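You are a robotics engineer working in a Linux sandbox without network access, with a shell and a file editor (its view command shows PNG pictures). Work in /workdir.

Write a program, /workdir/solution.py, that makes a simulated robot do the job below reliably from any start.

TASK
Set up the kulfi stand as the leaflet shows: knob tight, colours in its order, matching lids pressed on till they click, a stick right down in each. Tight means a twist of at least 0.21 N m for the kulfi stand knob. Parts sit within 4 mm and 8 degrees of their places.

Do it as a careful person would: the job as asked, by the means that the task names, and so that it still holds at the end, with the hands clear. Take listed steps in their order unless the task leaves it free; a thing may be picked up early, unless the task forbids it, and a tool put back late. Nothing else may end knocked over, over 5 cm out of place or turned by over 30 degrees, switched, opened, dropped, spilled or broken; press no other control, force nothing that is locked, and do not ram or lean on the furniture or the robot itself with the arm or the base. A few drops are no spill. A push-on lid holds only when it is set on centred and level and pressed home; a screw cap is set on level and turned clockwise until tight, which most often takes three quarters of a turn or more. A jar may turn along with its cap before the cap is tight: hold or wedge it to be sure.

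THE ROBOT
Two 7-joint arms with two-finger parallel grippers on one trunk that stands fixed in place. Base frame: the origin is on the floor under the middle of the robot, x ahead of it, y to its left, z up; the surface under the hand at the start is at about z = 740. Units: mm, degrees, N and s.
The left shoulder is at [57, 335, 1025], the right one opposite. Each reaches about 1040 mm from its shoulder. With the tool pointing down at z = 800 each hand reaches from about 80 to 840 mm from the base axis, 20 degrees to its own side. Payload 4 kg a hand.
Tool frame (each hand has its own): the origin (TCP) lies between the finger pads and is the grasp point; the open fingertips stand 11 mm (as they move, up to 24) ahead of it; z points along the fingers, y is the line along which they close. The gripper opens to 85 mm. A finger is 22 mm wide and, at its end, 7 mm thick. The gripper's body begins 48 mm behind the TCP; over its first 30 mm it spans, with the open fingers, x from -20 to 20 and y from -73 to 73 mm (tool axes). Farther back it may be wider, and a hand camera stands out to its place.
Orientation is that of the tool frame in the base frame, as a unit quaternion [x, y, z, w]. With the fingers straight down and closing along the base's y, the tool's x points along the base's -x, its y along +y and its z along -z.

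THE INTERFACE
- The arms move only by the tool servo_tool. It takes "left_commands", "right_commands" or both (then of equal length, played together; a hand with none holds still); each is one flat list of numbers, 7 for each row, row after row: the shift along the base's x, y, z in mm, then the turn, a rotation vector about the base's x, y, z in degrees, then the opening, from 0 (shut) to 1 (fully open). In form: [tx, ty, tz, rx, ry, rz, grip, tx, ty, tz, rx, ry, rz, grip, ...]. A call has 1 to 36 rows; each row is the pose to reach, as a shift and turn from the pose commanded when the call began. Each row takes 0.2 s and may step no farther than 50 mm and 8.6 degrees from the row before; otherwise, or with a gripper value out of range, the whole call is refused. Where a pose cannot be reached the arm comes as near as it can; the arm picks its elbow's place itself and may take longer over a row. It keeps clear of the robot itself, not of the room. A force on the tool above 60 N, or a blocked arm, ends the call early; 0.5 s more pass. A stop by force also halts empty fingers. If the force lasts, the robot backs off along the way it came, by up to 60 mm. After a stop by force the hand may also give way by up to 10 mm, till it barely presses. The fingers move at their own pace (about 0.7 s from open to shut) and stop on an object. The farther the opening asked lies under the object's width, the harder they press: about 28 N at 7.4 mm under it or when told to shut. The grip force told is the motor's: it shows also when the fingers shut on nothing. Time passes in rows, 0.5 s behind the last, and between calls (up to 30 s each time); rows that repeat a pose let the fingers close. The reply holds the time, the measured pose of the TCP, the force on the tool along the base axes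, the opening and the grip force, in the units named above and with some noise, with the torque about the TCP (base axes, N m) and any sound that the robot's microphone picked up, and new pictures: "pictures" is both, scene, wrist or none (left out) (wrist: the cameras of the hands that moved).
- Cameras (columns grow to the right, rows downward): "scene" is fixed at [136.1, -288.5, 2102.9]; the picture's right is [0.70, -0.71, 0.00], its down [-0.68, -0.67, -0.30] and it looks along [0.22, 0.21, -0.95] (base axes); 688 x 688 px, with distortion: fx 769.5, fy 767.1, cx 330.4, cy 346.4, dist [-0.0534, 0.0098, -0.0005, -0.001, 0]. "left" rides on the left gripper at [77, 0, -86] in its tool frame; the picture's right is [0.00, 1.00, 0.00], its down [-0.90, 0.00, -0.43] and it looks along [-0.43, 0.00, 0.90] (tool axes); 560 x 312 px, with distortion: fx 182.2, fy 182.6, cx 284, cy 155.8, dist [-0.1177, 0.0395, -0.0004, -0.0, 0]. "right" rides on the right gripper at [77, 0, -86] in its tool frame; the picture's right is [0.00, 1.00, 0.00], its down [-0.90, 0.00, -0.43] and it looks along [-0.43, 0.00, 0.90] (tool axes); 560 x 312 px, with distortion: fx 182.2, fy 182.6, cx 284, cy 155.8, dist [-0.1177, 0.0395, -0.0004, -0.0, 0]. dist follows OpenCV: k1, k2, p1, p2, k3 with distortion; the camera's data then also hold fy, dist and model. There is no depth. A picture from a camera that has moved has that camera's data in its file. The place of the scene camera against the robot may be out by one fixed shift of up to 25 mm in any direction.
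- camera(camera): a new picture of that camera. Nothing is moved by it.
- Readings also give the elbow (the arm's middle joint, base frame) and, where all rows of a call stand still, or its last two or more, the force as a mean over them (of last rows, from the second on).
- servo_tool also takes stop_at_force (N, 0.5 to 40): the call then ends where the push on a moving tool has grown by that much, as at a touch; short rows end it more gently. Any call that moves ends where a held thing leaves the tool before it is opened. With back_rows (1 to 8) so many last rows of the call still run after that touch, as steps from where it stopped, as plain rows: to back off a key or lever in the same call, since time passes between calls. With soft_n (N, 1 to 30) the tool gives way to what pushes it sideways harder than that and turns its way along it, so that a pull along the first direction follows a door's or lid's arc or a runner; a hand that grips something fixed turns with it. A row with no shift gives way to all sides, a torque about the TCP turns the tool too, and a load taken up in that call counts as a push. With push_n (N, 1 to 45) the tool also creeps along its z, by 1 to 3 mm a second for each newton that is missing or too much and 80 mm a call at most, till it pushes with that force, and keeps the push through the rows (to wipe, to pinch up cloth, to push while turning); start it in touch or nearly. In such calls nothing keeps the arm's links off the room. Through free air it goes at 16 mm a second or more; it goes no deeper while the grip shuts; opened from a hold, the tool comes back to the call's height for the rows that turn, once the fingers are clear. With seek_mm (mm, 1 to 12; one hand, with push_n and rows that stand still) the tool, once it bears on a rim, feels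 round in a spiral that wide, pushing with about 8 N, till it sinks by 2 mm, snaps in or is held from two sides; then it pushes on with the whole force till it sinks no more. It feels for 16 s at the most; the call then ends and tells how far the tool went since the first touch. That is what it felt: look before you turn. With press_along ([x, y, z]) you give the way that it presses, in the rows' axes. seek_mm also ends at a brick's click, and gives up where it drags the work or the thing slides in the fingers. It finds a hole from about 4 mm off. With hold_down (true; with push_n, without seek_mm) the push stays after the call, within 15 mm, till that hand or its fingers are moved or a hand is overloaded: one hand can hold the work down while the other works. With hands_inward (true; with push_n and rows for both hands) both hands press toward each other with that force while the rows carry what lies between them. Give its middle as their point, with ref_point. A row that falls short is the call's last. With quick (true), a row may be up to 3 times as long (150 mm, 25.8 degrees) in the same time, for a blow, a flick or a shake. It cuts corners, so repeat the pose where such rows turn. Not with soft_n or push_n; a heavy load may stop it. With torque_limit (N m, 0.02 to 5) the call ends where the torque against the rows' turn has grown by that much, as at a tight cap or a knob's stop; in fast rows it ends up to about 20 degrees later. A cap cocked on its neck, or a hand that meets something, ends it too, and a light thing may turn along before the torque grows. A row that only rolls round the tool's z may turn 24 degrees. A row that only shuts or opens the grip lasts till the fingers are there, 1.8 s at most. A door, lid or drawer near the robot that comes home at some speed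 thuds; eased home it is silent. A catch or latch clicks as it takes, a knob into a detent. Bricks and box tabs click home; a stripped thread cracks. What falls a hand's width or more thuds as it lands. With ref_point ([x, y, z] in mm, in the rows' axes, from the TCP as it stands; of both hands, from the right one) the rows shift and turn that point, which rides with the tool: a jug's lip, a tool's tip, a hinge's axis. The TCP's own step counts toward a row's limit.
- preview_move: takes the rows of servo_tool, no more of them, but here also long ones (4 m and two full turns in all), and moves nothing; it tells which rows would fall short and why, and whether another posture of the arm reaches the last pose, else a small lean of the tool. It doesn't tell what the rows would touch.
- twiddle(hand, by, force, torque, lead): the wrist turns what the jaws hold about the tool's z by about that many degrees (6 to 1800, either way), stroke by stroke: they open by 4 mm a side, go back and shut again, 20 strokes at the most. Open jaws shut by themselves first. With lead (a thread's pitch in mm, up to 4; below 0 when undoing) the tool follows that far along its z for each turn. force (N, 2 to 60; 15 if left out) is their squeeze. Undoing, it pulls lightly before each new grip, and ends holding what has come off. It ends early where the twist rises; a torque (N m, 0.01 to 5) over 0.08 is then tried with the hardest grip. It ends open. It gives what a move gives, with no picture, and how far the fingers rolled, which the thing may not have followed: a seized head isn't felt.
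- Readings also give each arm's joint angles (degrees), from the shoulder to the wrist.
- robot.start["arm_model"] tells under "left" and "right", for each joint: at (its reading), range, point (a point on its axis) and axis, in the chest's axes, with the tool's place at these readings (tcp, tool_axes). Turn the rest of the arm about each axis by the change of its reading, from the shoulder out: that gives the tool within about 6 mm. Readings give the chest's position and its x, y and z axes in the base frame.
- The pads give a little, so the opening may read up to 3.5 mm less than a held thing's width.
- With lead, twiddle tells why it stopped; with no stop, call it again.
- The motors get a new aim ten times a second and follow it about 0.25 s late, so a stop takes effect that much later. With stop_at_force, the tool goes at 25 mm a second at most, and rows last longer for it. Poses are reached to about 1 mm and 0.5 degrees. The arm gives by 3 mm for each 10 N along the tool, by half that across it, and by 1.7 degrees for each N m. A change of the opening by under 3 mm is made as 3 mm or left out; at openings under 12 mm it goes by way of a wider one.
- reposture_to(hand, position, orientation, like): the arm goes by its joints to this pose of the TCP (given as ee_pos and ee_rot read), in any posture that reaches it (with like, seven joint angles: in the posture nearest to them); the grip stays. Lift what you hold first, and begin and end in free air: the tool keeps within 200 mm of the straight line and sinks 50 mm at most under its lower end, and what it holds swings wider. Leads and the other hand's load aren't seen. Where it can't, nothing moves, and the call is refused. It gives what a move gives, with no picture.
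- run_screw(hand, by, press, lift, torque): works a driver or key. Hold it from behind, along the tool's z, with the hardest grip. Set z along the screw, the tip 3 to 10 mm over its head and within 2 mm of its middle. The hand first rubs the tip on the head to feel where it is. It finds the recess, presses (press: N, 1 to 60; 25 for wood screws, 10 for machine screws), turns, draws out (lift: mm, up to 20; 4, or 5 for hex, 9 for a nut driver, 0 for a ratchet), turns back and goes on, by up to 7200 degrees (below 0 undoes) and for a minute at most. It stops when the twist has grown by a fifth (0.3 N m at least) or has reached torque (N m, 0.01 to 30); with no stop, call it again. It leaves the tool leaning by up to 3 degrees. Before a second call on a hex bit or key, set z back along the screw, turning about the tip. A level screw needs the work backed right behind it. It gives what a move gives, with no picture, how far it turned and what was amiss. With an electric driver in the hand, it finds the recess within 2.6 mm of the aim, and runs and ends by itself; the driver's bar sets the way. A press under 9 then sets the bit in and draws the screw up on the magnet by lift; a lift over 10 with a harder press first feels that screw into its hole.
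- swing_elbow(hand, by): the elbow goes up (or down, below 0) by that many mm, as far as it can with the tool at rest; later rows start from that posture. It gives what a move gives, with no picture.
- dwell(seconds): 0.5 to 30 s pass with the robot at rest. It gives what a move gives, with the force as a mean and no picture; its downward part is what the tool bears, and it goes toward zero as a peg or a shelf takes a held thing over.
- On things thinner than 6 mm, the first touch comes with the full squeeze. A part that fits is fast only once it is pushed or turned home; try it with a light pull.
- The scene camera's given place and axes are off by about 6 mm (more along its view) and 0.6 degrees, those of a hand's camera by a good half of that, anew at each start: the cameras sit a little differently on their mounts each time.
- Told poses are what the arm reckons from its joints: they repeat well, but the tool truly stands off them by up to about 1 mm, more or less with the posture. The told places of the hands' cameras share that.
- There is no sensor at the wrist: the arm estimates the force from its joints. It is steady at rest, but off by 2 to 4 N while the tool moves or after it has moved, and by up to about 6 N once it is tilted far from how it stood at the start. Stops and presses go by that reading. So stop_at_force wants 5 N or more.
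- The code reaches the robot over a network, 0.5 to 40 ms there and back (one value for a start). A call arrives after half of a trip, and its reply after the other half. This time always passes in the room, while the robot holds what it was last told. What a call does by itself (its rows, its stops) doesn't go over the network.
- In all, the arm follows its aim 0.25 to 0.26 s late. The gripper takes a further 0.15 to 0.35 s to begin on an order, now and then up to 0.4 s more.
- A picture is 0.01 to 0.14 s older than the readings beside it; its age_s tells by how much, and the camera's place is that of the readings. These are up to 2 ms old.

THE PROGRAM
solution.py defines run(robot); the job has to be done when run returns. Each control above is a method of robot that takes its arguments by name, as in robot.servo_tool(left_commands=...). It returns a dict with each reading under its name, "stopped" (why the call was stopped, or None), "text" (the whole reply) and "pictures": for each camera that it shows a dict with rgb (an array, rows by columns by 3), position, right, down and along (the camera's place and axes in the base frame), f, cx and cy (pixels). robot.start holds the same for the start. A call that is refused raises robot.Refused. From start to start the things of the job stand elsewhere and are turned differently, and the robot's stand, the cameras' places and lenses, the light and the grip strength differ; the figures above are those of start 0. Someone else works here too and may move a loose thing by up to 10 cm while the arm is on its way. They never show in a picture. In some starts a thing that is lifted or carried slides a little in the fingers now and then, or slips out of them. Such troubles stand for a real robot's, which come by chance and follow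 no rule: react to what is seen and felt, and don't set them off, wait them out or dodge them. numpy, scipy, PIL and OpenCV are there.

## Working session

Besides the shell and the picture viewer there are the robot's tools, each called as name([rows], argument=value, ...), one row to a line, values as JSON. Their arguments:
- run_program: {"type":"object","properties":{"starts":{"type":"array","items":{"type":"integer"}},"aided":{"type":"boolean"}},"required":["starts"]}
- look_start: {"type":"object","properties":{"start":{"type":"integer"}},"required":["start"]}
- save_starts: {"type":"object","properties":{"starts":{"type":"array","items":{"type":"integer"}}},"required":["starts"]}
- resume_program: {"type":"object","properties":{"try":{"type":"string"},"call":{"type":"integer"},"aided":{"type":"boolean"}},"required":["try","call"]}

Start 0 reads:
time: 0.0
left_ee_pos: [508.1, 301.5, 1047.2]
left_ee_rot: [-0.001, 1.0, 0.0, 0.001]
left_ft_force: [0.0, 0.0, 0.0]
left_moment: [0.0, 0.0, 0.0]
left_gripper_width: 85.2
left_gripper_force: 0.1
left_joint angles: [-32.6, 30.8, -60.6, 80.9, 26.7, 83.5, 152.5]
left_elbow: [233.1, 451.0, 1388.9]
right_ee_pos: [522.1, -150.0, 1013.0]
right_ee_rot: [-0.001, 1.0, 0.0, 0.0]
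right_ft_force: [0.0, 0.0, 0.0]
right_moment: [0.0, 0.0, 0.0]
right_gripper_width: 85.2
right_gripper_force: 0.0
right_joint angles: [-1.2, 32.1, -38.7, 76.2, 19.8, 78.4, 142.9]
right_elbow: [280.1, -340.9, 1382.9]
chest position: [-0.0, 0.0, 1024.7]
chest axes: [[1.0, 0.0004, 0.0], [-0.0004, 1.0, 0.0], [0.0, 0.0, 1.0]]
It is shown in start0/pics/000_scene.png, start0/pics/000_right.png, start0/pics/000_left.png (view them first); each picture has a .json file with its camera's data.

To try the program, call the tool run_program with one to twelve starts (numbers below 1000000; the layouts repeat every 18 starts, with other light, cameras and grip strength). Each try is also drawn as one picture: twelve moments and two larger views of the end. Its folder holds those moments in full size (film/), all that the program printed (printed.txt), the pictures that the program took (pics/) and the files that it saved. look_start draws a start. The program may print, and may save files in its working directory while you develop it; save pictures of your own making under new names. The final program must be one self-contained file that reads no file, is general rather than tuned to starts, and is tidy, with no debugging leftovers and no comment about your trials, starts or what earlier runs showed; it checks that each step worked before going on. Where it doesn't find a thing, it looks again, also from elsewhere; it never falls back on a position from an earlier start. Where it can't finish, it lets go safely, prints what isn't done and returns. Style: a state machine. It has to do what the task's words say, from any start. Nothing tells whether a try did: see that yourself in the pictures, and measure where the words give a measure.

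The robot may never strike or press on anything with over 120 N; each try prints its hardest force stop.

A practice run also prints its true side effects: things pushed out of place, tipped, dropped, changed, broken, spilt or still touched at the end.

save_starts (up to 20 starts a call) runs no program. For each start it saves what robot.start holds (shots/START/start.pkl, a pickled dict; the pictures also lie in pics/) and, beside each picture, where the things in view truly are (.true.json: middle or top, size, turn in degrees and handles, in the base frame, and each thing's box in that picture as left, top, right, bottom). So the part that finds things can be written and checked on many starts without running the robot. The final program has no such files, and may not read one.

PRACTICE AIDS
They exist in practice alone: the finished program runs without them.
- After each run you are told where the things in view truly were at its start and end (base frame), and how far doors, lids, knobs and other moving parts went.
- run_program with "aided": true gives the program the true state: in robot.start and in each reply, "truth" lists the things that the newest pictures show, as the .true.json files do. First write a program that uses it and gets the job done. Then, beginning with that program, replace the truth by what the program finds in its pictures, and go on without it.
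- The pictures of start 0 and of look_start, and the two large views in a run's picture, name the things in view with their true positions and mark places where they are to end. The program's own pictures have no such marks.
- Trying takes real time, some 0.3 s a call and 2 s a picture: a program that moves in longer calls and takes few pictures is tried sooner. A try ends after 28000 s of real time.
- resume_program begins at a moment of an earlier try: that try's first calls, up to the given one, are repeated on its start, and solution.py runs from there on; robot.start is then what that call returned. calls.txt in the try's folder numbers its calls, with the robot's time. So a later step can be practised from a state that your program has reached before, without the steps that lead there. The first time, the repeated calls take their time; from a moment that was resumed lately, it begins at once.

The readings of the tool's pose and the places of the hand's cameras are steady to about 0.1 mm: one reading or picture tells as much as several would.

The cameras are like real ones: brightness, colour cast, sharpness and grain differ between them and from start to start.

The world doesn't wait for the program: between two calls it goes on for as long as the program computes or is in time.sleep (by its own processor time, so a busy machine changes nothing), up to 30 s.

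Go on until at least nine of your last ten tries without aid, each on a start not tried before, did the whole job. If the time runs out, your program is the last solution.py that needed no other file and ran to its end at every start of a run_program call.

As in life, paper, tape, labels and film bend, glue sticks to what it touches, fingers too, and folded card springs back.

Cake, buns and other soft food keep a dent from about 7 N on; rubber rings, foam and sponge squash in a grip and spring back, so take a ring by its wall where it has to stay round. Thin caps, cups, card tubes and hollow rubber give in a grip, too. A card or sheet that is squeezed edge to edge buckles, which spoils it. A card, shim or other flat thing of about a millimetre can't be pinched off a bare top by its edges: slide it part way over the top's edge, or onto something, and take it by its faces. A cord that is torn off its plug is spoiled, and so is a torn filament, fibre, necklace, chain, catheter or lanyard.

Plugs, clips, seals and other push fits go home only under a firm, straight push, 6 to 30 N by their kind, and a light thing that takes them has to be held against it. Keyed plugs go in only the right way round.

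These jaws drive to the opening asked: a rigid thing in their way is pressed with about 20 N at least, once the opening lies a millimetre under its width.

```bash
cd /workdir; ls -laR . | head -50; cat start0/pics/*.json; nproc; python3 -c "import cv2, numpy, scipy; print(cv2.__version__, numpy.__version__, scipy.__version__)"; pip list 2>/dev/null
```

```text
.:
total 16
drwxr-xr-x  4 agent agent 4096 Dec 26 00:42 .
drwxr-xr-x 22 root  root  4096 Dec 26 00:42 ..
drwxr-xr-x  2 agent agent 4096 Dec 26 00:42 pics
drwxr-xr-x  3 agent agent 4096 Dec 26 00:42 start0

./pics:
total 8
drwxr-xr-x 2 agent agent 4096 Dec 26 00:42 .
drwxr-xr-x 4 agent agent 4096 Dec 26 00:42 ..

./start0:
total 12
drwxr-xr-x 3 agent agent 4096 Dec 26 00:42 .
drwxr-xr-x 4 agent agent 4096 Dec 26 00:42 ..
drwxr-xr-x 2 agent agent 4096 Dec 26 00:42 pics

./start0/pics:
total 1128
drwxr-xr-x 2 agent agent   4096 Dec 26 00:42 .
drwxr-xr-x 3 agent agent   4096 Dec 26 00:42 ..
-rw-r--r-- 1 agent agent    270 Jan  1  1970 000_left.json
-rw-r--r-- 1 agent agent 237898 Jan  1  1970 000_left.png
-rw-r--r-- 1 agent agent    270 Jan  1  1970 000_right.json
-rw-r--r-- 1 agent agent 296728 Jan  1  1970 000_right.png
-rw-r--r-- 1 agent agent    275 Jan  1  1970 000_scene.json
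-rw-r--r-- 1 agent agent 593345 Jan  1  1970 000_scene.png
{"position": [432.4, 302.0, 1133.0], "right": [-0.0024, 1.0, 0.0001], "down": [0.9018, 0.0021, 0.4321], "along": [0.4321, 0.0011, -0.9018], "f": 182.2, "cx": 284.0, "cy": 155.8, "fy": 182.6, "dist": [-0.1177, 0.0395, -0.0004, -0.0, 0], "model": "radial", "age_s": 0.108}{"position": [445.3, -149.0, 1099.2], "right": [-0.0016, 1.0, 0.0004], "down": [0.9025, 0.0012, 0.4308], "along": [0.4308, 0.0011, -0.9025], "f": 182.2, "cx": 284.0, "cy": 155.8, "fy": 182.6, "dist": [-0.1177, 0.0395, -0.0004, -0.0, 0], "model": "radial", "age_s": 0.12}{"position": [136.1, -288.5, 2102.9], "right": [0.7002, -0.7139, 0.0], "down": [-0.6804, -0.6673, -0.3028], "along": [0.2162, 0.2121, -0.953], "f": 769.5, "cx": 330.4, "cy": 346.4, "fy": 767.1, "dist": [-0.0534, 0.0098, -0.0005, -0.001, 0], "model": "radial", "age_s": 0.095}2
4.12.0 2.3.5 1.16.1
```

View /workdir/start0/pics/000_scene.png

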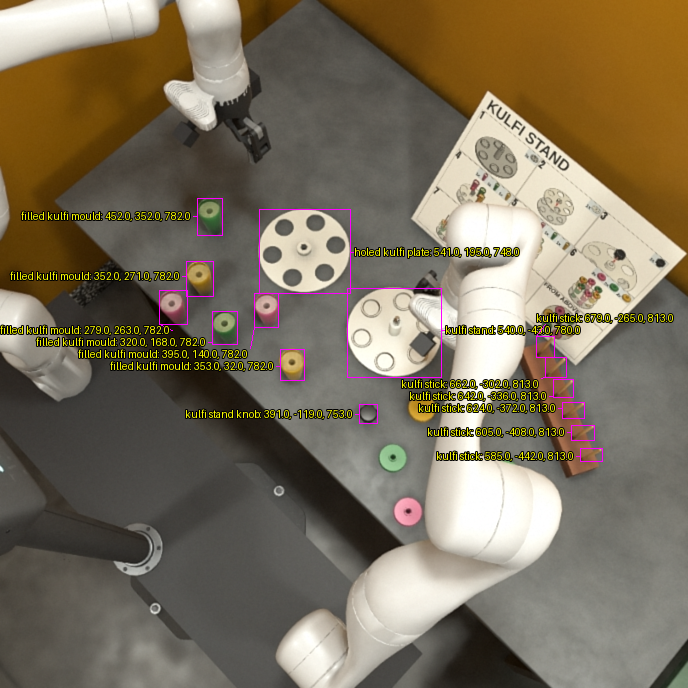

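View /workdir/start0/pics/000_right.png

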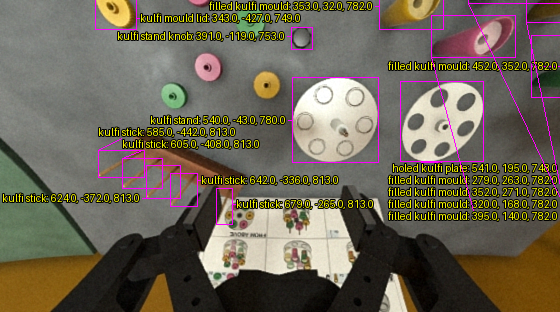

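View /workdir/start0/pics/000_left.png

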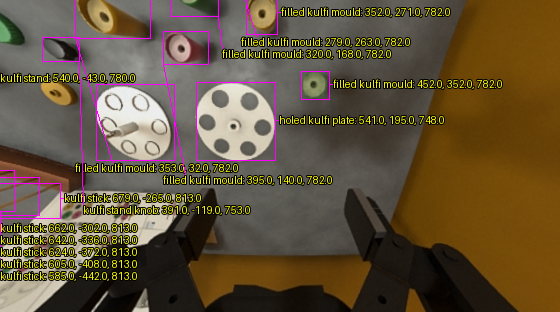

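save_starts(starts=[0,1,2,3,4,5,6,7,8,9,10,11,12,13,14,15,16,17])

```text
shots/0: start.pkl, pics/000_scene.true.json, pics/000_right.true.json, pics/000_left.true.json
shots/1: start.pkl, pics/000_scene.true.json, pics/000_right.true.json, pics/000_left.true.json
shots/2: start.pkl, pics/000_scene.true.json, pics/000_right.true.json, pics/000_left.true.json
shots/3: start.pkl, pics/000_scene.true.json, pics/000_right.true.json, pics/000_left.true.json
shots/4: start.pkl, pics/000_scene.true.json, pics/000_right.true.json, pics/000_left.true.json
shots/5: start.pkl, pics/000_scene.true.json, pics/000_right.true.json, pics/000_left.true.json
shots/6: start.pkl, pics/000_scene.true.json, pics/000_right.true.json, pics/000_left.true.json
shots/7: start.pkl, pics/000_scene.true.json, pics/000_right.true.json, pics/000_left.true.json
shots/8: start.pkl, pics/000_scene.true.json, pics/000_right.true.json, pics/000_left.true.json
shots/9: start.pkl, pics/000_scene.true.json, pics/000_right.true.json, pics/000_left.true.json
shots/10: start.pkl, pics/000_scene.true.json, pics/000_right.true.json, pics/000_left.true.json
shots/11: start.pkl, pics/000_scene.true.json, pics/000_right.true.json, pics/000_left.true.json
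shots/12: start.pkl, pics/000_scene.true.json, pics/000_right.true.json, pics/000_left.true.json
shots/13: start.pkl, pics/000_scene.true.json, pics/000_right.true.json, pics/000_left.true.json
shots/14: start.pkl, pics/000_scene.true.json, pics/000_right.true.json, pics/000_left.true.json
shots/15: start.pkl, pics/000_scene.true.json, pics/000_right.true.json, pics/000_left.true.json
shots/16: start.pkl, pics/000_scene.true.json, pics/000_right.true.json, pics/000_left.true.json
shots/17: start.pkl, pics/000_scene.true.json, pics/000_right.true.json, pics/000_left.true.json
```

```bash
cd /workdir; ls -la shots/0 shots/0/pics; cat shots/0/pics/000_scene.true.json; python3 -c "
import pickle
s=pickle.load(open('shots/0/start.pkl','rb'))
for k,v in s.items():
    if k=='pictures':
        for c,p in v.items(): print(c,{a:(b if a!='rgb' else b.shape) for a,b in p.items()})
    else: print(k,':',v)
"
```

```text
shots/0:
total 2428
drwxr-xr-x  3 agent agent    4096 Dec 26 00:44 .
drwxr-xr-x 20 agent agent    4096 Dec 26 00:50 ..
drwxr-xr-x  2 agent agent    4096 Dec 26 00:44 pics
-rw-r--r--  1 agent agent 2473328 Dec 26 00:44 start.pkl

shots/0/pics:
total 1124
drwxr-xr-x 2 agent agent   4096 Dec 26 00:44 .
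drwxr-xr-x 3 agent agent   4096 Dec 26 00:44 ..
-rw-r--r-- 1 agent agent    270 Jan  1  1970 000_left.json
-rw-r--r-- 1 agent agent 223029 Jan  1  1970 000_left.png
-rw-r--r-- 1 agent agent   2768 Jan  1  1970 000_left.true.json
-rw-r--r-- 1 agent agent    270 Jan  1  1970 000_right.json
-rw-r--r-- 1 agent agent 290995 Jan  1  1970 000_right.png
-rw-r--r-- 1 agent agent   2771 Jan  1  1970 000_right.true.json
-rw-r--r-- 1 agent agent    275 Jan  1  1970 000_scene.json
-rw-r--r-- 1 agent agent 595180 Jan  1  1970 000_scene.png
-rw-r--r-- 1 agent agent   2783 Jan  1  1970 000_scene.true.json
{"time_s": 0.0, "things": [{"name": "kulfi stand", "centre": [540.0, -43.0, 780.0], "size": [176.0, 176.0, 81.0], "yaw": -93.0, "tilt": 0, "foot_top_z": [740.0, 821.0], "box": [347, 288, 441, 377]}, {"name": "holed kulfi plate", "centre": [541.0, 195.0, 748.0], "size": [177.0, 176.0, 16.0], "yaw": -96.0, "tilt": 0, "foot_top_z": [740.0, 756.0], "box": [259, 209, 350, 293]}, {"name": "filled kulfi mould", "centre": [353.0, 32.0, 782.0], "size": [42.0, 42.0, 85.0], "yaw": 2.0, "tilt": 0, "foot_top_z": [740.0, 825.0], "box": [280, 349, 304, 380]}, {"name": "kulfi stick", "centre": [679.0, -265.0, 813.0], "size": [6.0, 5.0, 130.0], "yaw": -118.0, "tilt": 0, "foot_top_z": [748.0, 878.0], "box": [536, 336, 554, 357]}, {"name": "filled kulfi mould", "centre": [452.0, 352.0, 782.0], "size": [42.0, 42.0, 85.0], "yaw": 150.0, "tilt": 0, "foot_top_z": [740.0, 825.0], "box": [197, 198, 222, 235]}, {"name": "kulfi stick", "centre": [662.0, -302.0, 813.0], "size": [6.0, 5.0, 130.0], "yaw": -118.0, "tilt": 1, "foot_top_z": [748.0, 878.0], "box": [545, 357, 566, 377]}, {"name": "filled kulfi mould", "centre": [279.0, 263.0, 782.0], "size": [42.0, 42.0, 85.0], "yaw": 107.0, "tilt": 0, "foot_top_z": [740.0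, 825.0], "box": [159, 290, 187, 324]}, {"name": "kulfi stick", "centre": [642.0, -336.0, 813.0], "size": [6.0, 5.0, 130.0], "yaw": -118.0, "tilt": 0, "foot_top_z": [748.0, 878.0], "box": [553, 379, 573, 397]}, {"name": "filled kulfi mould", "centre": [352.0, 271.0, 782.0], "size": [42.0, 42.0, 85.0], "yaw": 136.0, "tilt": 0, "foot_top_z": [740.0, 825.0], "box": [186, 261, 213, 296]}, {"name": "kulfi stick", "centre": [624.0, -372.0, 813.0], "size": [6.0, 5.0, 130.0], "yaw": -118.0, "tilt": 2, "foot_top_z": [748.0, 878.0], "box": [562, 402, 584, 418]}, {"name": "filled kulfi mould", "centre": [320.0, 168.0, 782.0], "size": [42.0, 42.0, 85.0], "yaw": 44.0, "tilt": 0, "foot_top_z": [740.0, 825.0], "box": [212, 311, 237, 344]}, {"name": "kulfi stick", "centre": [605.0, -408.0, 813.0], "size": [6.0, 5.0, 130.0], "yaw": -118.0, "tilt": 1, "foot_top_z": [748.0, 878.0], "box": [571, 425, 594, 440]}, {"name": "filled kulfi mould", "centre": [395.0, 140.0, 782.0], "size": [42.0, 42.0, 85.0], "yaw": 69.0, "tilt": 0, "foot_top_z": [740.0, 825.0], "box": [254, 293, 278, 327]}, {"name": "kulfi stick", "centre": [585.0, -442.0, 813.0], "size": [6.0, 5.0, 130.0], "yaw": -118.0, "tilt": 0, "foot_top_z": [748.0, 878.0], "box": [580, 448, 602, 461]}, {"name": "kulfi stand knob", "centre": [391.0, -119.0, 753.0], "size": [33.0, 33.0, 26.0], "yaw": -119.0, "tilt": 0, "foot_top_z": [740.0, 766.0], "box": [359, 404, 377, 423]}, {"name": "kulfi mould lid", "centre": [343.0, -427.0, 749.0], "size": [49.0, 49.0, 18.0], "yaw": -40.0, "tilt": 0, "foot_top_z": [740.0, 758.0]}]}stopped : None
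text : time: 0.0
left_ee_pos: [508.1, 301.5, 1047.2]
left_ee_rot: [-0.001, 1.0, 0.0, 0.001]
left_ft_force: [0.0, 0.0, 0.0]
left_moment: [0.0, 0.0, 0.0]
left_gripper_width: 85.2
left_gripper_force: 0.1
left_joint angles: [-32.6, 30.8, -60.6, 80.9, 26.7, 83.5, 152.5]
left_elbow: [233.1, 451.0, 1388.9]
right_ee_pos: [522.1, -150.0, 1013.0]
right_ee_rot: [-0.001, 1.0, 0.0, 0.0]
right_ft_force: [0.0, 0.0, 0.0]
right_moment: [0.0, 0.0, 0.0]
right_gripper_width: 85.2
right_gripper_force: 0.0
right_joint angles: [-1.2, 32.1, -38.7, 76.2, 19.8, 78.4, 142.9]
right_elbow: [280.1, -340.9, 1382.9]
chest position: [-0.0, 0.0, 1024.7]
chest axes: [[1.0, 0.0004, 0.0], [-0.0004, 1.0, 0.0], [0.0, 0.0, 1.0]]
time : 0.0
left_ee_pos : [508.1, 301.5, 1047.2]
left_ee_rot : [-0.001, 1.0, 0.0, 0.001]
left_ft_force : [0.0, 0.0, 0.0]
left_moment : [0.0, 0.0, 0.0]
left_gripper_width : 85.2
left_gripper_force : 0.1
left_joint angles : [-32.6, 30.8, -60.6, 80.9, 26.7, 83.5, 152.5]
left_elbow : [233.1, 451.0, 1388.9]
right_ee_pos : [522.1, -150.0, 1013.0]
right_ee_rot : [-0.001, 1.0, 0.0, 0.0]
right_ft_force : [0.0, 0.0, 0.0]
right_moment : [0.0, 0.0, 0.0]
right_gripper_width : 85.2
right_gripper_force : 0.0
right_joint angles : [-1.2, 32.1, -38.7, 76.2, 19.8, 78.4, 142.9]
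right_elbow : [280.1, -340.9, 1382.9]
chest position : [-0.0, 0.0, 1024.7]
chest axes : [[1.0, 0.0004, 0.0], [-0.0004, 1.0, 0.0], [0.0, 0.0, 1.0]]
scene {'position': array([ 136.1, -288.5, 2102.9]), 'right': array([ 0.7002, -0.7139,  0.    ]), 'down': array([-0.6804, -0.6673, -0.3028]), 'along': array([ 0.2162,  0.2121, -0.953 ]), 'f': 769.5, 'cx': 330.4, 'cy': 346.4, 'fy': 767.1, 'dist': array([-0.0534,  0.0098, -0.0005, -0.001 ,  0.    ]), 'model': 'radial', 'age_s': 0.095, 'rgb': (688, 688, 3)}
right {'position': array([ 445.3, -149. , 1099.2]), 'right': array([-1.6e-03,  1.0e+00,  4.0e-04]), 'down': array([0.9025, 0.0012, 0.4308]), 'along': array([ 0.4308,  0.0011, -0.9025]), 'f': 182.2, 'cx': 284.0, 'cy': 155.8, 'fy': 182.6, 'dist': array([-0.1177,  0.0395, -0.0004, -0.    ,  0.    ]), 'model': 'radial', 'age_s': 0.12, 'rgb': (312, 560, 3)}
left {'position': array([ 432.4,  302. , 1133. ]), 'right': array([-2.4e-03,  1.0e+00,  1.0e-04]), 'down': array([0.9018, 0.0021, 0.4321]), 'along': array([ 0.4321,  0.0011, -0.9018]), 'f': 182.2, 'cx': 284.0, 'cy': 155.8, 'fy': 182.6, 'dist': array([-0.1177,  0.0395, -0.0004, -0.    ,  0.    ]), 'model': 'radial', 'age_s': 0.108, 'rgb': (312, 560, 3)}
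arm_model : {'left': {'at': [-32.56, 30.81, -60.63, 80.87, 26.73, 83.5, 152.5], 'range': [[-175.0, 175.0], [-126.0, 126.0], [-175.0, 175.0], [2.0, 145.0], [-175.0, 175.0], [-117.0, 117.0], [-175.0, 175.0]], 'point': [[60.0, 330.0, -128.4], [57.1, 334.5, 0.0], [144.5, 397.9, 180.7], [233.0, 450.7, 364.2], [414.5, 350.1, 343.8], [507.9, 301.5, 331.9], [508.1, 301.3, 164.5]], 'axis': [[0.0, 0.0, -1.0], [-0.5382, 0.8428, 0.0], [0.4317, 0.2757, 0.8589], [0.3669, 0.8162, -0.4464], [0.8821, -0.4576, -0.1118], [0.4606, 0.8876, 0.0006], [0.0016, -0.0001, -1.0]], 'slides': [False, False, False, False, False, False, False], 'tcp': [508.3, 301.3, 22.4], 'tool_axes': [[-1.0, -0.0012, -0.0016], [-0.0012, 1.0, -0.0001], [0.0016, -0.0001, -1.0]]}, 'right': {'at': [-1.2, 32.07, -38.7, 76.21, 19.81, 78.43, 142.93], 'range': [[-175.0, 175.0], [-126.0, 126.0], [-175.0, 175.0], [2.0, 145.0], [-175.0, 175.0], [-117.0, 117.0], [-175.0, 175.0]], 'point': [[60.0, -330.0, -128.4], [59.9, -335.4, 0.0], [171.4, -344.1, 178.3], [279.8, -341.4, 358.7], [439.4, -213.2, 319.0], [522.1, -150.4, 297.8], [522.0, -150.3, 130.3]], 'axis': [[0.0, 0.0, 1.0], [0.021, 0.9998, 0.0], [-0.5308, 0.0111, -0.8474], [-0.5134, 0.7913, 0.332], [-0.7814, -0.591, 0.2003], [-0.6032, 0.7976, -0.0001], [-0.0002, 0.0, 1.0]], 'slides': [False, False, False, False, False, False, False], 'tcp': [522.1, -150.3, -11.7], 'tool_axes': [[-1.0, -0.0005, -0.0002], [-0.0005, 1.0, 0.0], [0.0002, 0.0, -1.0]]}}
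```

```bash
cd /workdir; mkdir -p v; python3 -c "
import pickle,cv2,numpy as np
ims=[pickle.load(open(f'shots/{i}/start.pkl','rb'))['pictures']['scene']['rgb'] for i in range(18)]
print([i.shape for i in ims])
for g in range(3):
    a=[cv2.resize(i,(688,688)) for i in ims[g*6:g*6+6]]
    cv2.imwrite(f'v/sc{g}.png',np.vstack([np.hstack(a[:3]),np.hstack(a[3:])])[:,:,::-1])
"
```

```text
[(688, 688, 3), (688, 688, 3), (688, 688, 3), (688, 688, 3), (688, 688, 3), (688, 688, 3), (688, 688, 3), (688, 688, 3), (688, 688, 3), (688, 688, 3), (688, 688, 3), (688, 688, 3), (688, 688, 3), (688, 688, 3), (688, 688, 3), (688, 688, 3), (688, 688, 3), (688, 688, 3)]
```

View /workdir/v/sc0.png

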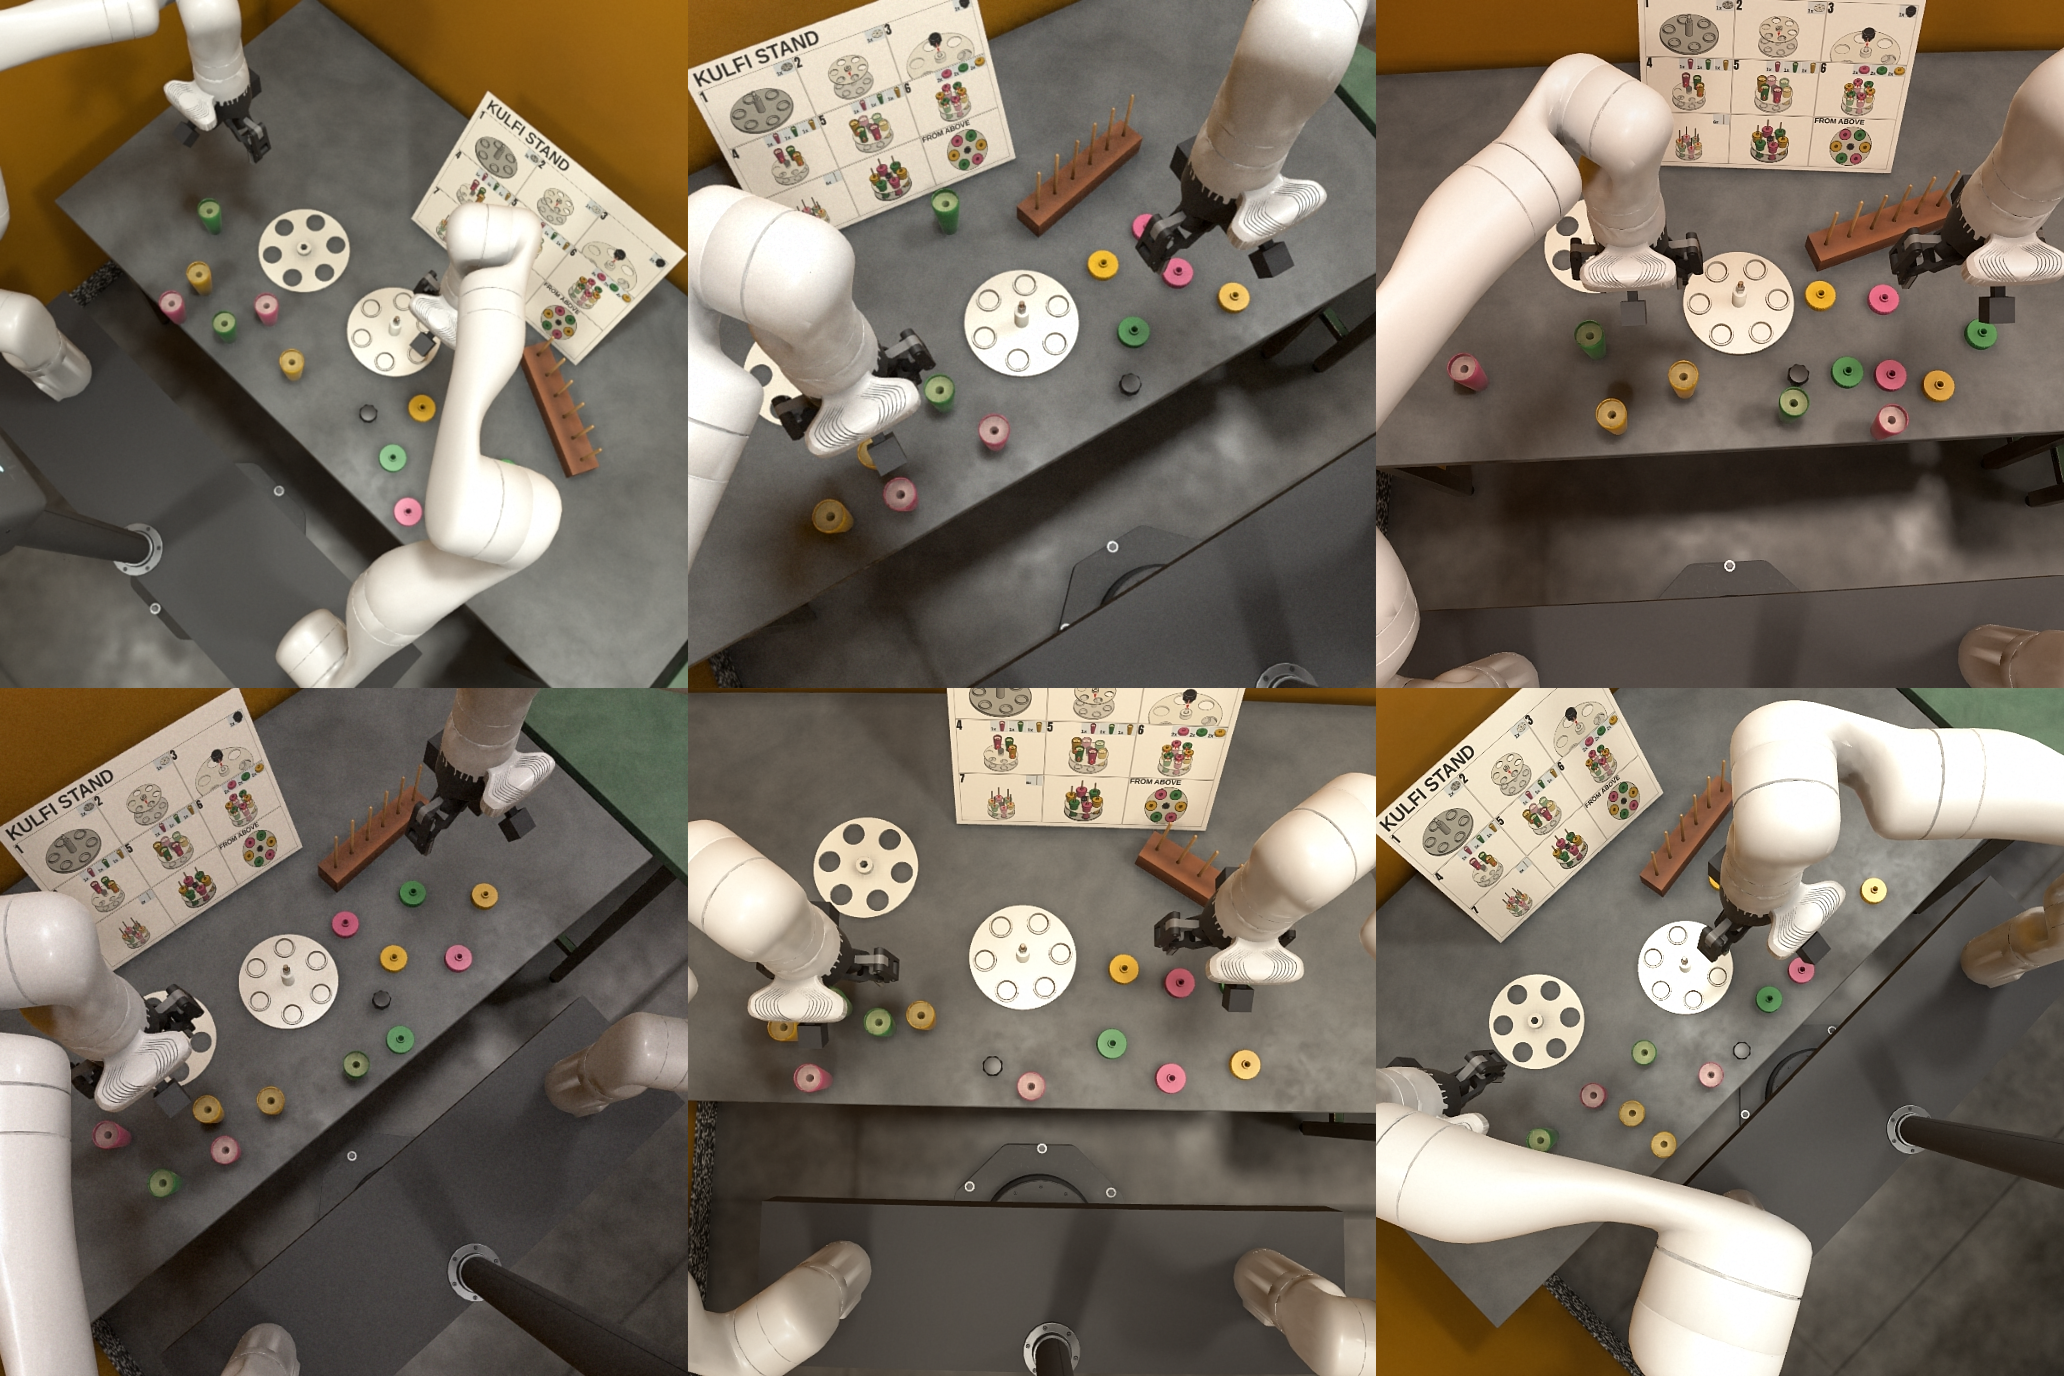

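View /workdir/v/sc1.png

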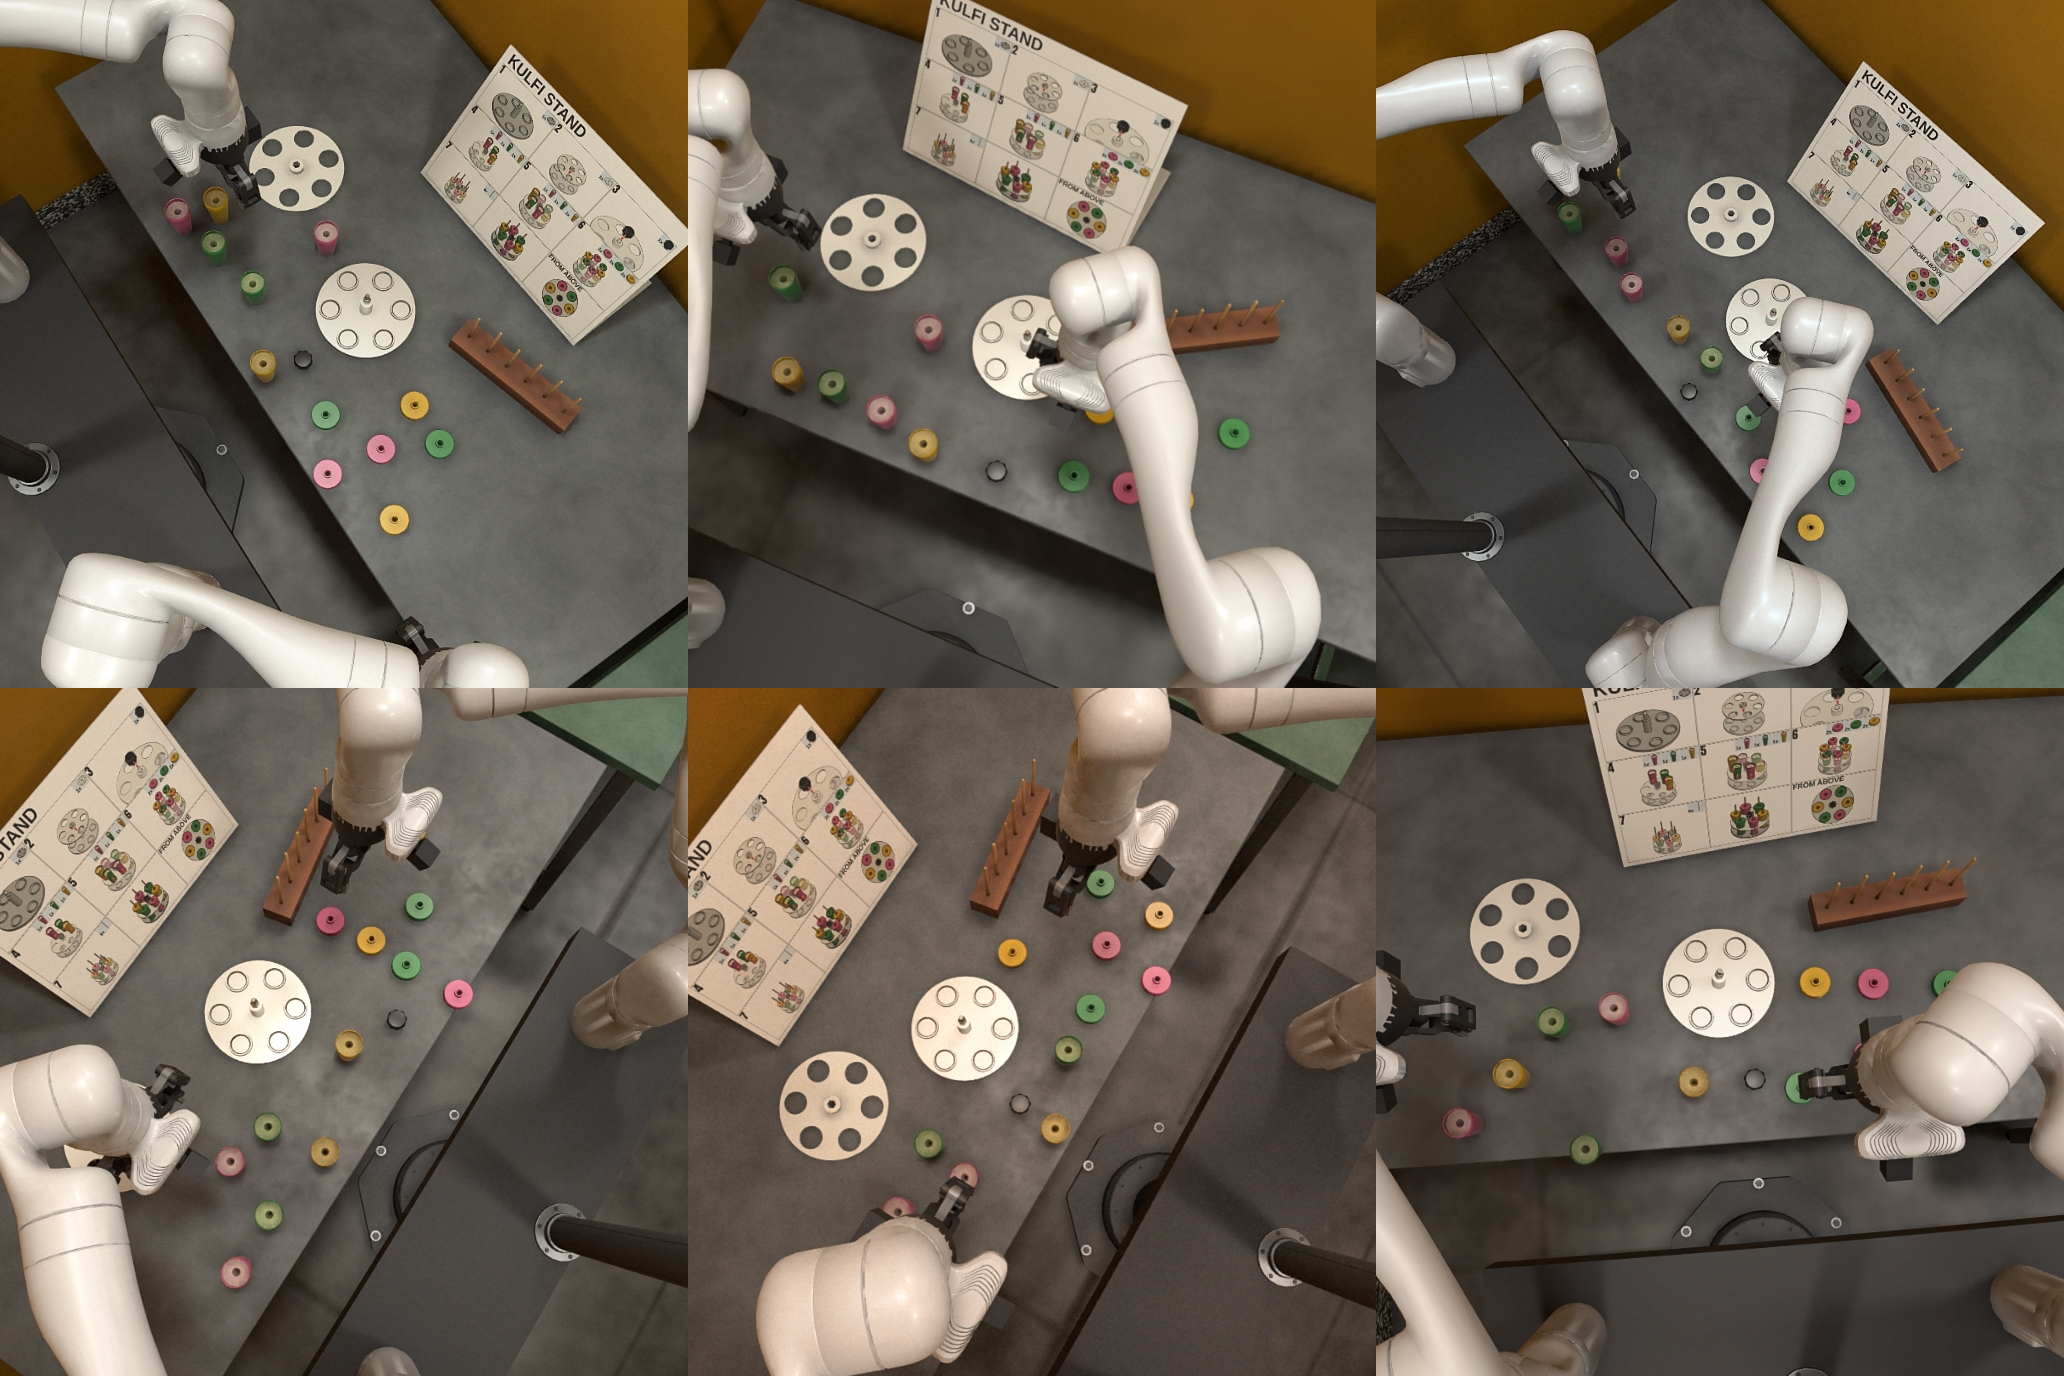

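View /workdir/v/sc2.png

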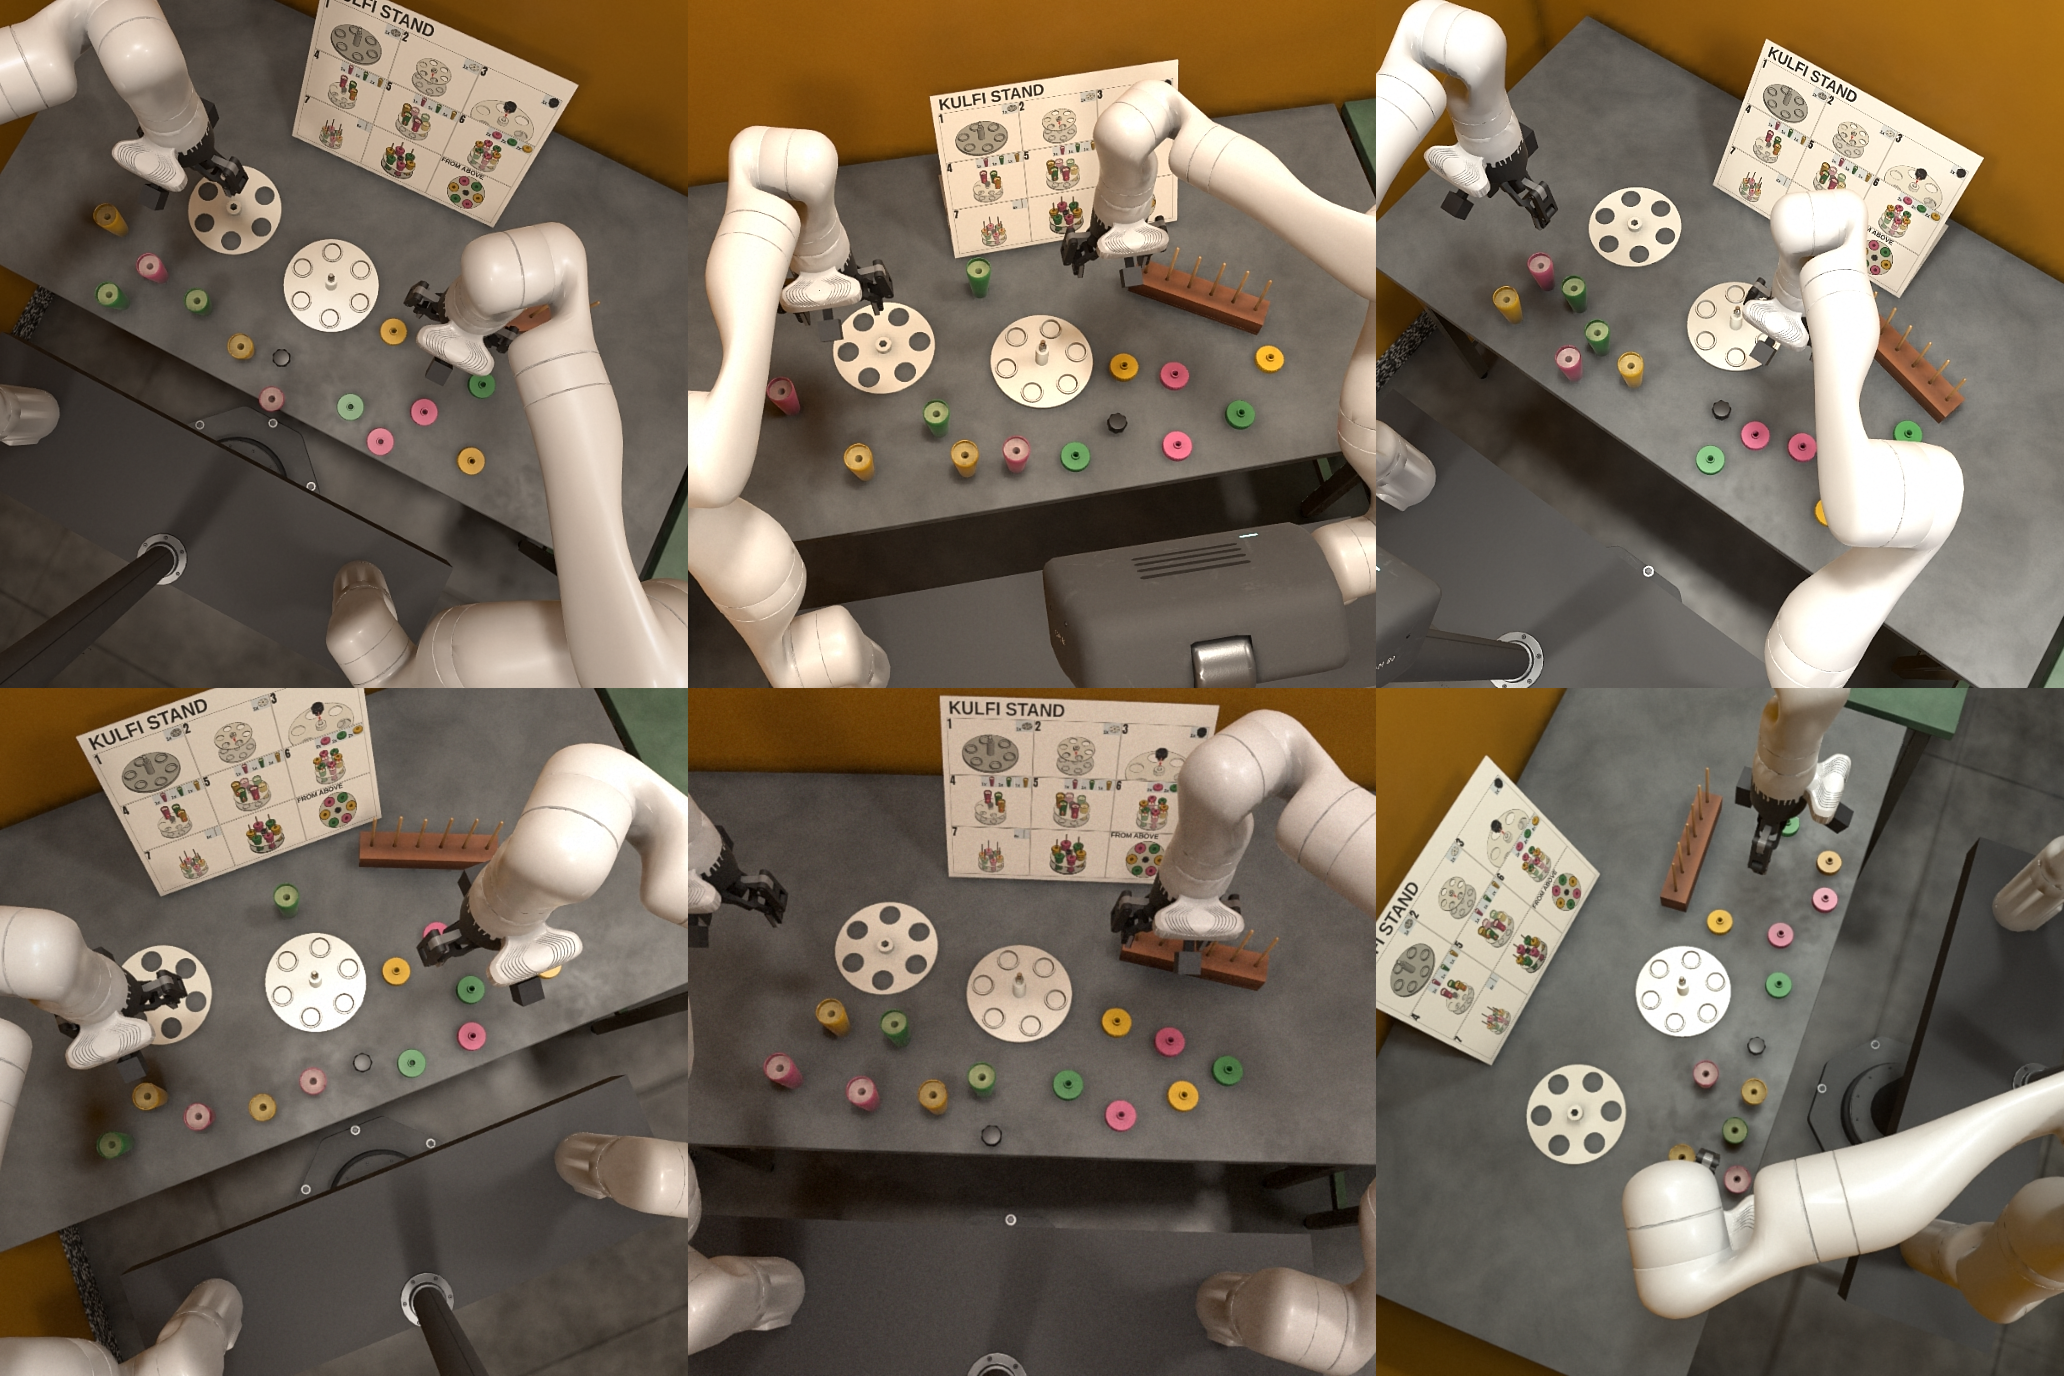

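```bash
cd /workdir; python3 -c "
import pickle,cv2,numpy as np
def im(i): return pickle.load(open(f'shots/{i}/start.pkl','rb'))['pictures']['scene']['rgb']
a=im(1)[0:250,0:340]
cv2.imwrite('v/a.png',cv2.resize(a,None,fx=5,fy=5,interpolation=cv2.INTER_CUBIC)[:,:,::-1])
c={0:(560,322),1:(279,150),2:(474,147),3:(259,160),4:(478,114),5:(248,111),6:(560,298),7:(397,218),8:(547,284),9:(198,151),10:(189,174),11:(458,115),12:(466,192),14:(500,258),15:(338,122),16:(455,170),17:(188,203)}
t=[]
for i,(x,y) in c.items():
    t.append(cv2.resize(im(i)[y-32:y+32,x-32:x+32],None,fx=5,fy=5,interpolation=cv2.INTER_CUBIC))
t.append(t[0]*0)
cv2.imwrite('v/b.png',np.vstack([np.hstack(t[k*6:k*6+6]) for k in range(3)])[:,:,::-1])
"
python3 -c "
import json
for i in range(18):
    seen={}
    for c in ['scene','left','right']:
        for t in json.load(open(f'shots/{i}/pics/000_{c}.true.json'))['things']:
            seen[(t['name'],tuple(t['centre']))]=t
    print(i)
    for k,t in sorted(seen.items()):
        if t['name'] not in ('kulfi stick',): print('  ',t['name'],t['centre'],t['size'],t['yaw'])
" | head -60
```

```text
0
   filled kulfi mould [279.0, 263.0, 782.0] [42.0, 42.0, 85.0] 107.0
   filled kulfi mould [320.0, 168.0, 782.0] [42.0, 42.0, 85.0] 44.0
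   filled kulfi mould [352.0, 271.0, 782.0] [42.0, 42.0, 85.0] 136.0
   filled kulfi mould [353.0, 32.0, 782.0] [42.0, 42.0, 85.0] 2.0
   filled kulfi mould [395.0, 140.0, 782.0] [42.0, 42.0, 85.0] 69.0
   filled kulfi mould [452.0, 352.0, 782.0] [42.0, 42.0, 85.0] 150.0
   holed kulfi plate [541.0, 195.0, 748.0] [177.0, 176.0, 16.0] -96.0
   kulfi mould lid [343.0, -427.0, 749.0] [49.0, 49.0, 18.0] -40.0
   kulfi stand [540.0, -43.0, 780.0] [176.0, 176.0, 81.0] -93.0
   kulfi stand knob [391.0, -119.0, 753.0] [33.0, 33.0, 26.0] -119.0
1
   filled kulfi mould [420.0, 312.0, 782.0] [42.0, 42.0, 85.0] -169.0
   filled kulfi mould [434.0, 163.0, 782.0] [42.0, 42.0, 85.0] -3.0
   filled kulfi mould [440.0, 404.0, 782.0] [42.0, 42.0, 85.0] -18.0
   filled kulfi mould [487.0, 317.0, 782.0] [42.0, 42.0, 85.0] -163.0
   filled kulfi mould [521.0, 201.0, 782.0] [42.0, 42.0, 85.0] -128.0
   filled kulfi mould [779.0, 57.0, 782.0] [42.0, 42.0, 85.0] -166.0
   holed kulfi plate [674.0, 364.0, 748.0] [177.0, 176.0, 16.0] 9.0
   kulfi mould lid [448.0, -268.0, 749.0] [49.0, 49.0, 18.0] -164.0
   kulfi stand [576.0, 39.0, 780.0] [176.0, 176.0, 81.0] -95.0
   kulfi stand knob [408.0, -47.0, 753.0] [33.0, 33.0, 26.0] -126.0
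2
   filled kulfi mould [386.0, -215.0, 782.0] [42.0, 42.0, 85.0] -147.0
   filled kulfi mould [414.0, 174.0, 782.0] [42.0, 42.0, 85.0] -176.0
   filled kulfi mould [418.0, -80.0, 782.0] [42.0, 42.0, 85.0] 93.0
   filled kulfi mould [464.0, 72.0, 782.0] [42.0, 42.0, 85.0] 143.0
   filled kulfi mould [491.0, 385.0, 782.0] [42.0, 42.0, 85.0] -24.0
   filled kulfi mould [533.0, 205.0, 782.0] [42.0, 42.0, 85.0] -89.0
   holed kulfi plate [718.0, 204.0, 748.0] [177.0, 176.0, 16.0] 176.0
   kulfi mould lid [449.0, -313.0, 749.0] [49.0, 49.0, 18.0] -73.0
   kulfi stand [603.0, -18.0, 780.0] [176.0, 176.0, 81.0] -90.0
   kulfi stand knob [475.0, -99.0, 753.0] [33.0, 33.0, 26.0] -80.0
3
   filled kulfi mould [314.0, -60.0, 782.0] [42.0, 42.0, 85.0] 16.0
   filled kulfi mould [339.0, 181.0, 782.0] [42.0, 42.0, 85.0] 96.0
   filled kulfi mould [355.0, 80.0, 782.0] [42.0, 42.0, 85.0] -106.0
   filled kulfi mould [360.0, 285.0, 782.0] [42.0, 42.0, 85.0] 90.0
   filled kulfi mould [406.0, 164.0, 782.0] [42.0, 42.0, 85.0] 86.0
   filled kulfi mould [473.0, 308.0, 782.0] [42.0, 42.0, 85.0] 93.0
   holed kulfi plate [566.0, 153.0, 748.0] [177.0, 176.0, 16.0] -75.0
   kulfi mould lid [412.0, -453.0, 749.0] [49.0, 49.0, 18.0] -14.0
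   kulfi stand [512.0, -76.0, 780.0] [176.0, 176.0, 81.0] -92.0
   kulfi stand knob [380.0, -175.0, 753.0] [33.0, 33.0, 26.0] 11.0
4
   filled kulfi mould [352.0, 41.0, 782.0] [42.0, 42.0, 85.0] 93.0
   filled kulfi mould [358.0, 373.0, 782.0] [42.0, 42.0, 85.0] 147.0
   filled kulfi mould [434.0, 417.0, 782.0] [42.0, 42.0, 85.0] 85.0
   filled kulfi mould [444.0, 273.0, 782.0] [42.0, 42.0, 85.0] 86.0
   filled kulfi mould [456.0, 209.0, 782.0] [42.0, 42.0, 85.0] -80.0
   filled kulfi mould [476.0, 346.0, 782.0] [42.0, 42.0, 85.0] -22.0
   holed kulfi plate [716.0, 323.0, 748.0] [177.0, 176.0, 16.0] -38.0
   kulfi mould lid [396.0, -304.0, 749.0] [49.0, 49.0, 18.0] -110.0
   kulfi stand [566.0, 57.0, 780.0] [176.0, 176.0, 81.0] -84.0
   kulfi stand knob [385.0, 101.0, 753.0] [33.0, 33.0, 26.0] -20.0
5
   filled kulfi mould [246.0, 326.0, 782.0] [42.0, 42.0, 85.0] -90.0
   filled kulfi mould [273.0, 188.0, 782.0] [42.0, 42.0, 85.0] -136.0
   filled kulfi mould [321.0, 328.0, 782.0] [42.0, 42.0, 85.0] 3.0
   filled kulfi mould [380.0, 241.0, 782.0] [42.0, 42.0, 85.0] -56.0Exception ignored on flushing sys.stdout:
BrokenPipeError: [Errno 32] Broken pipe
```

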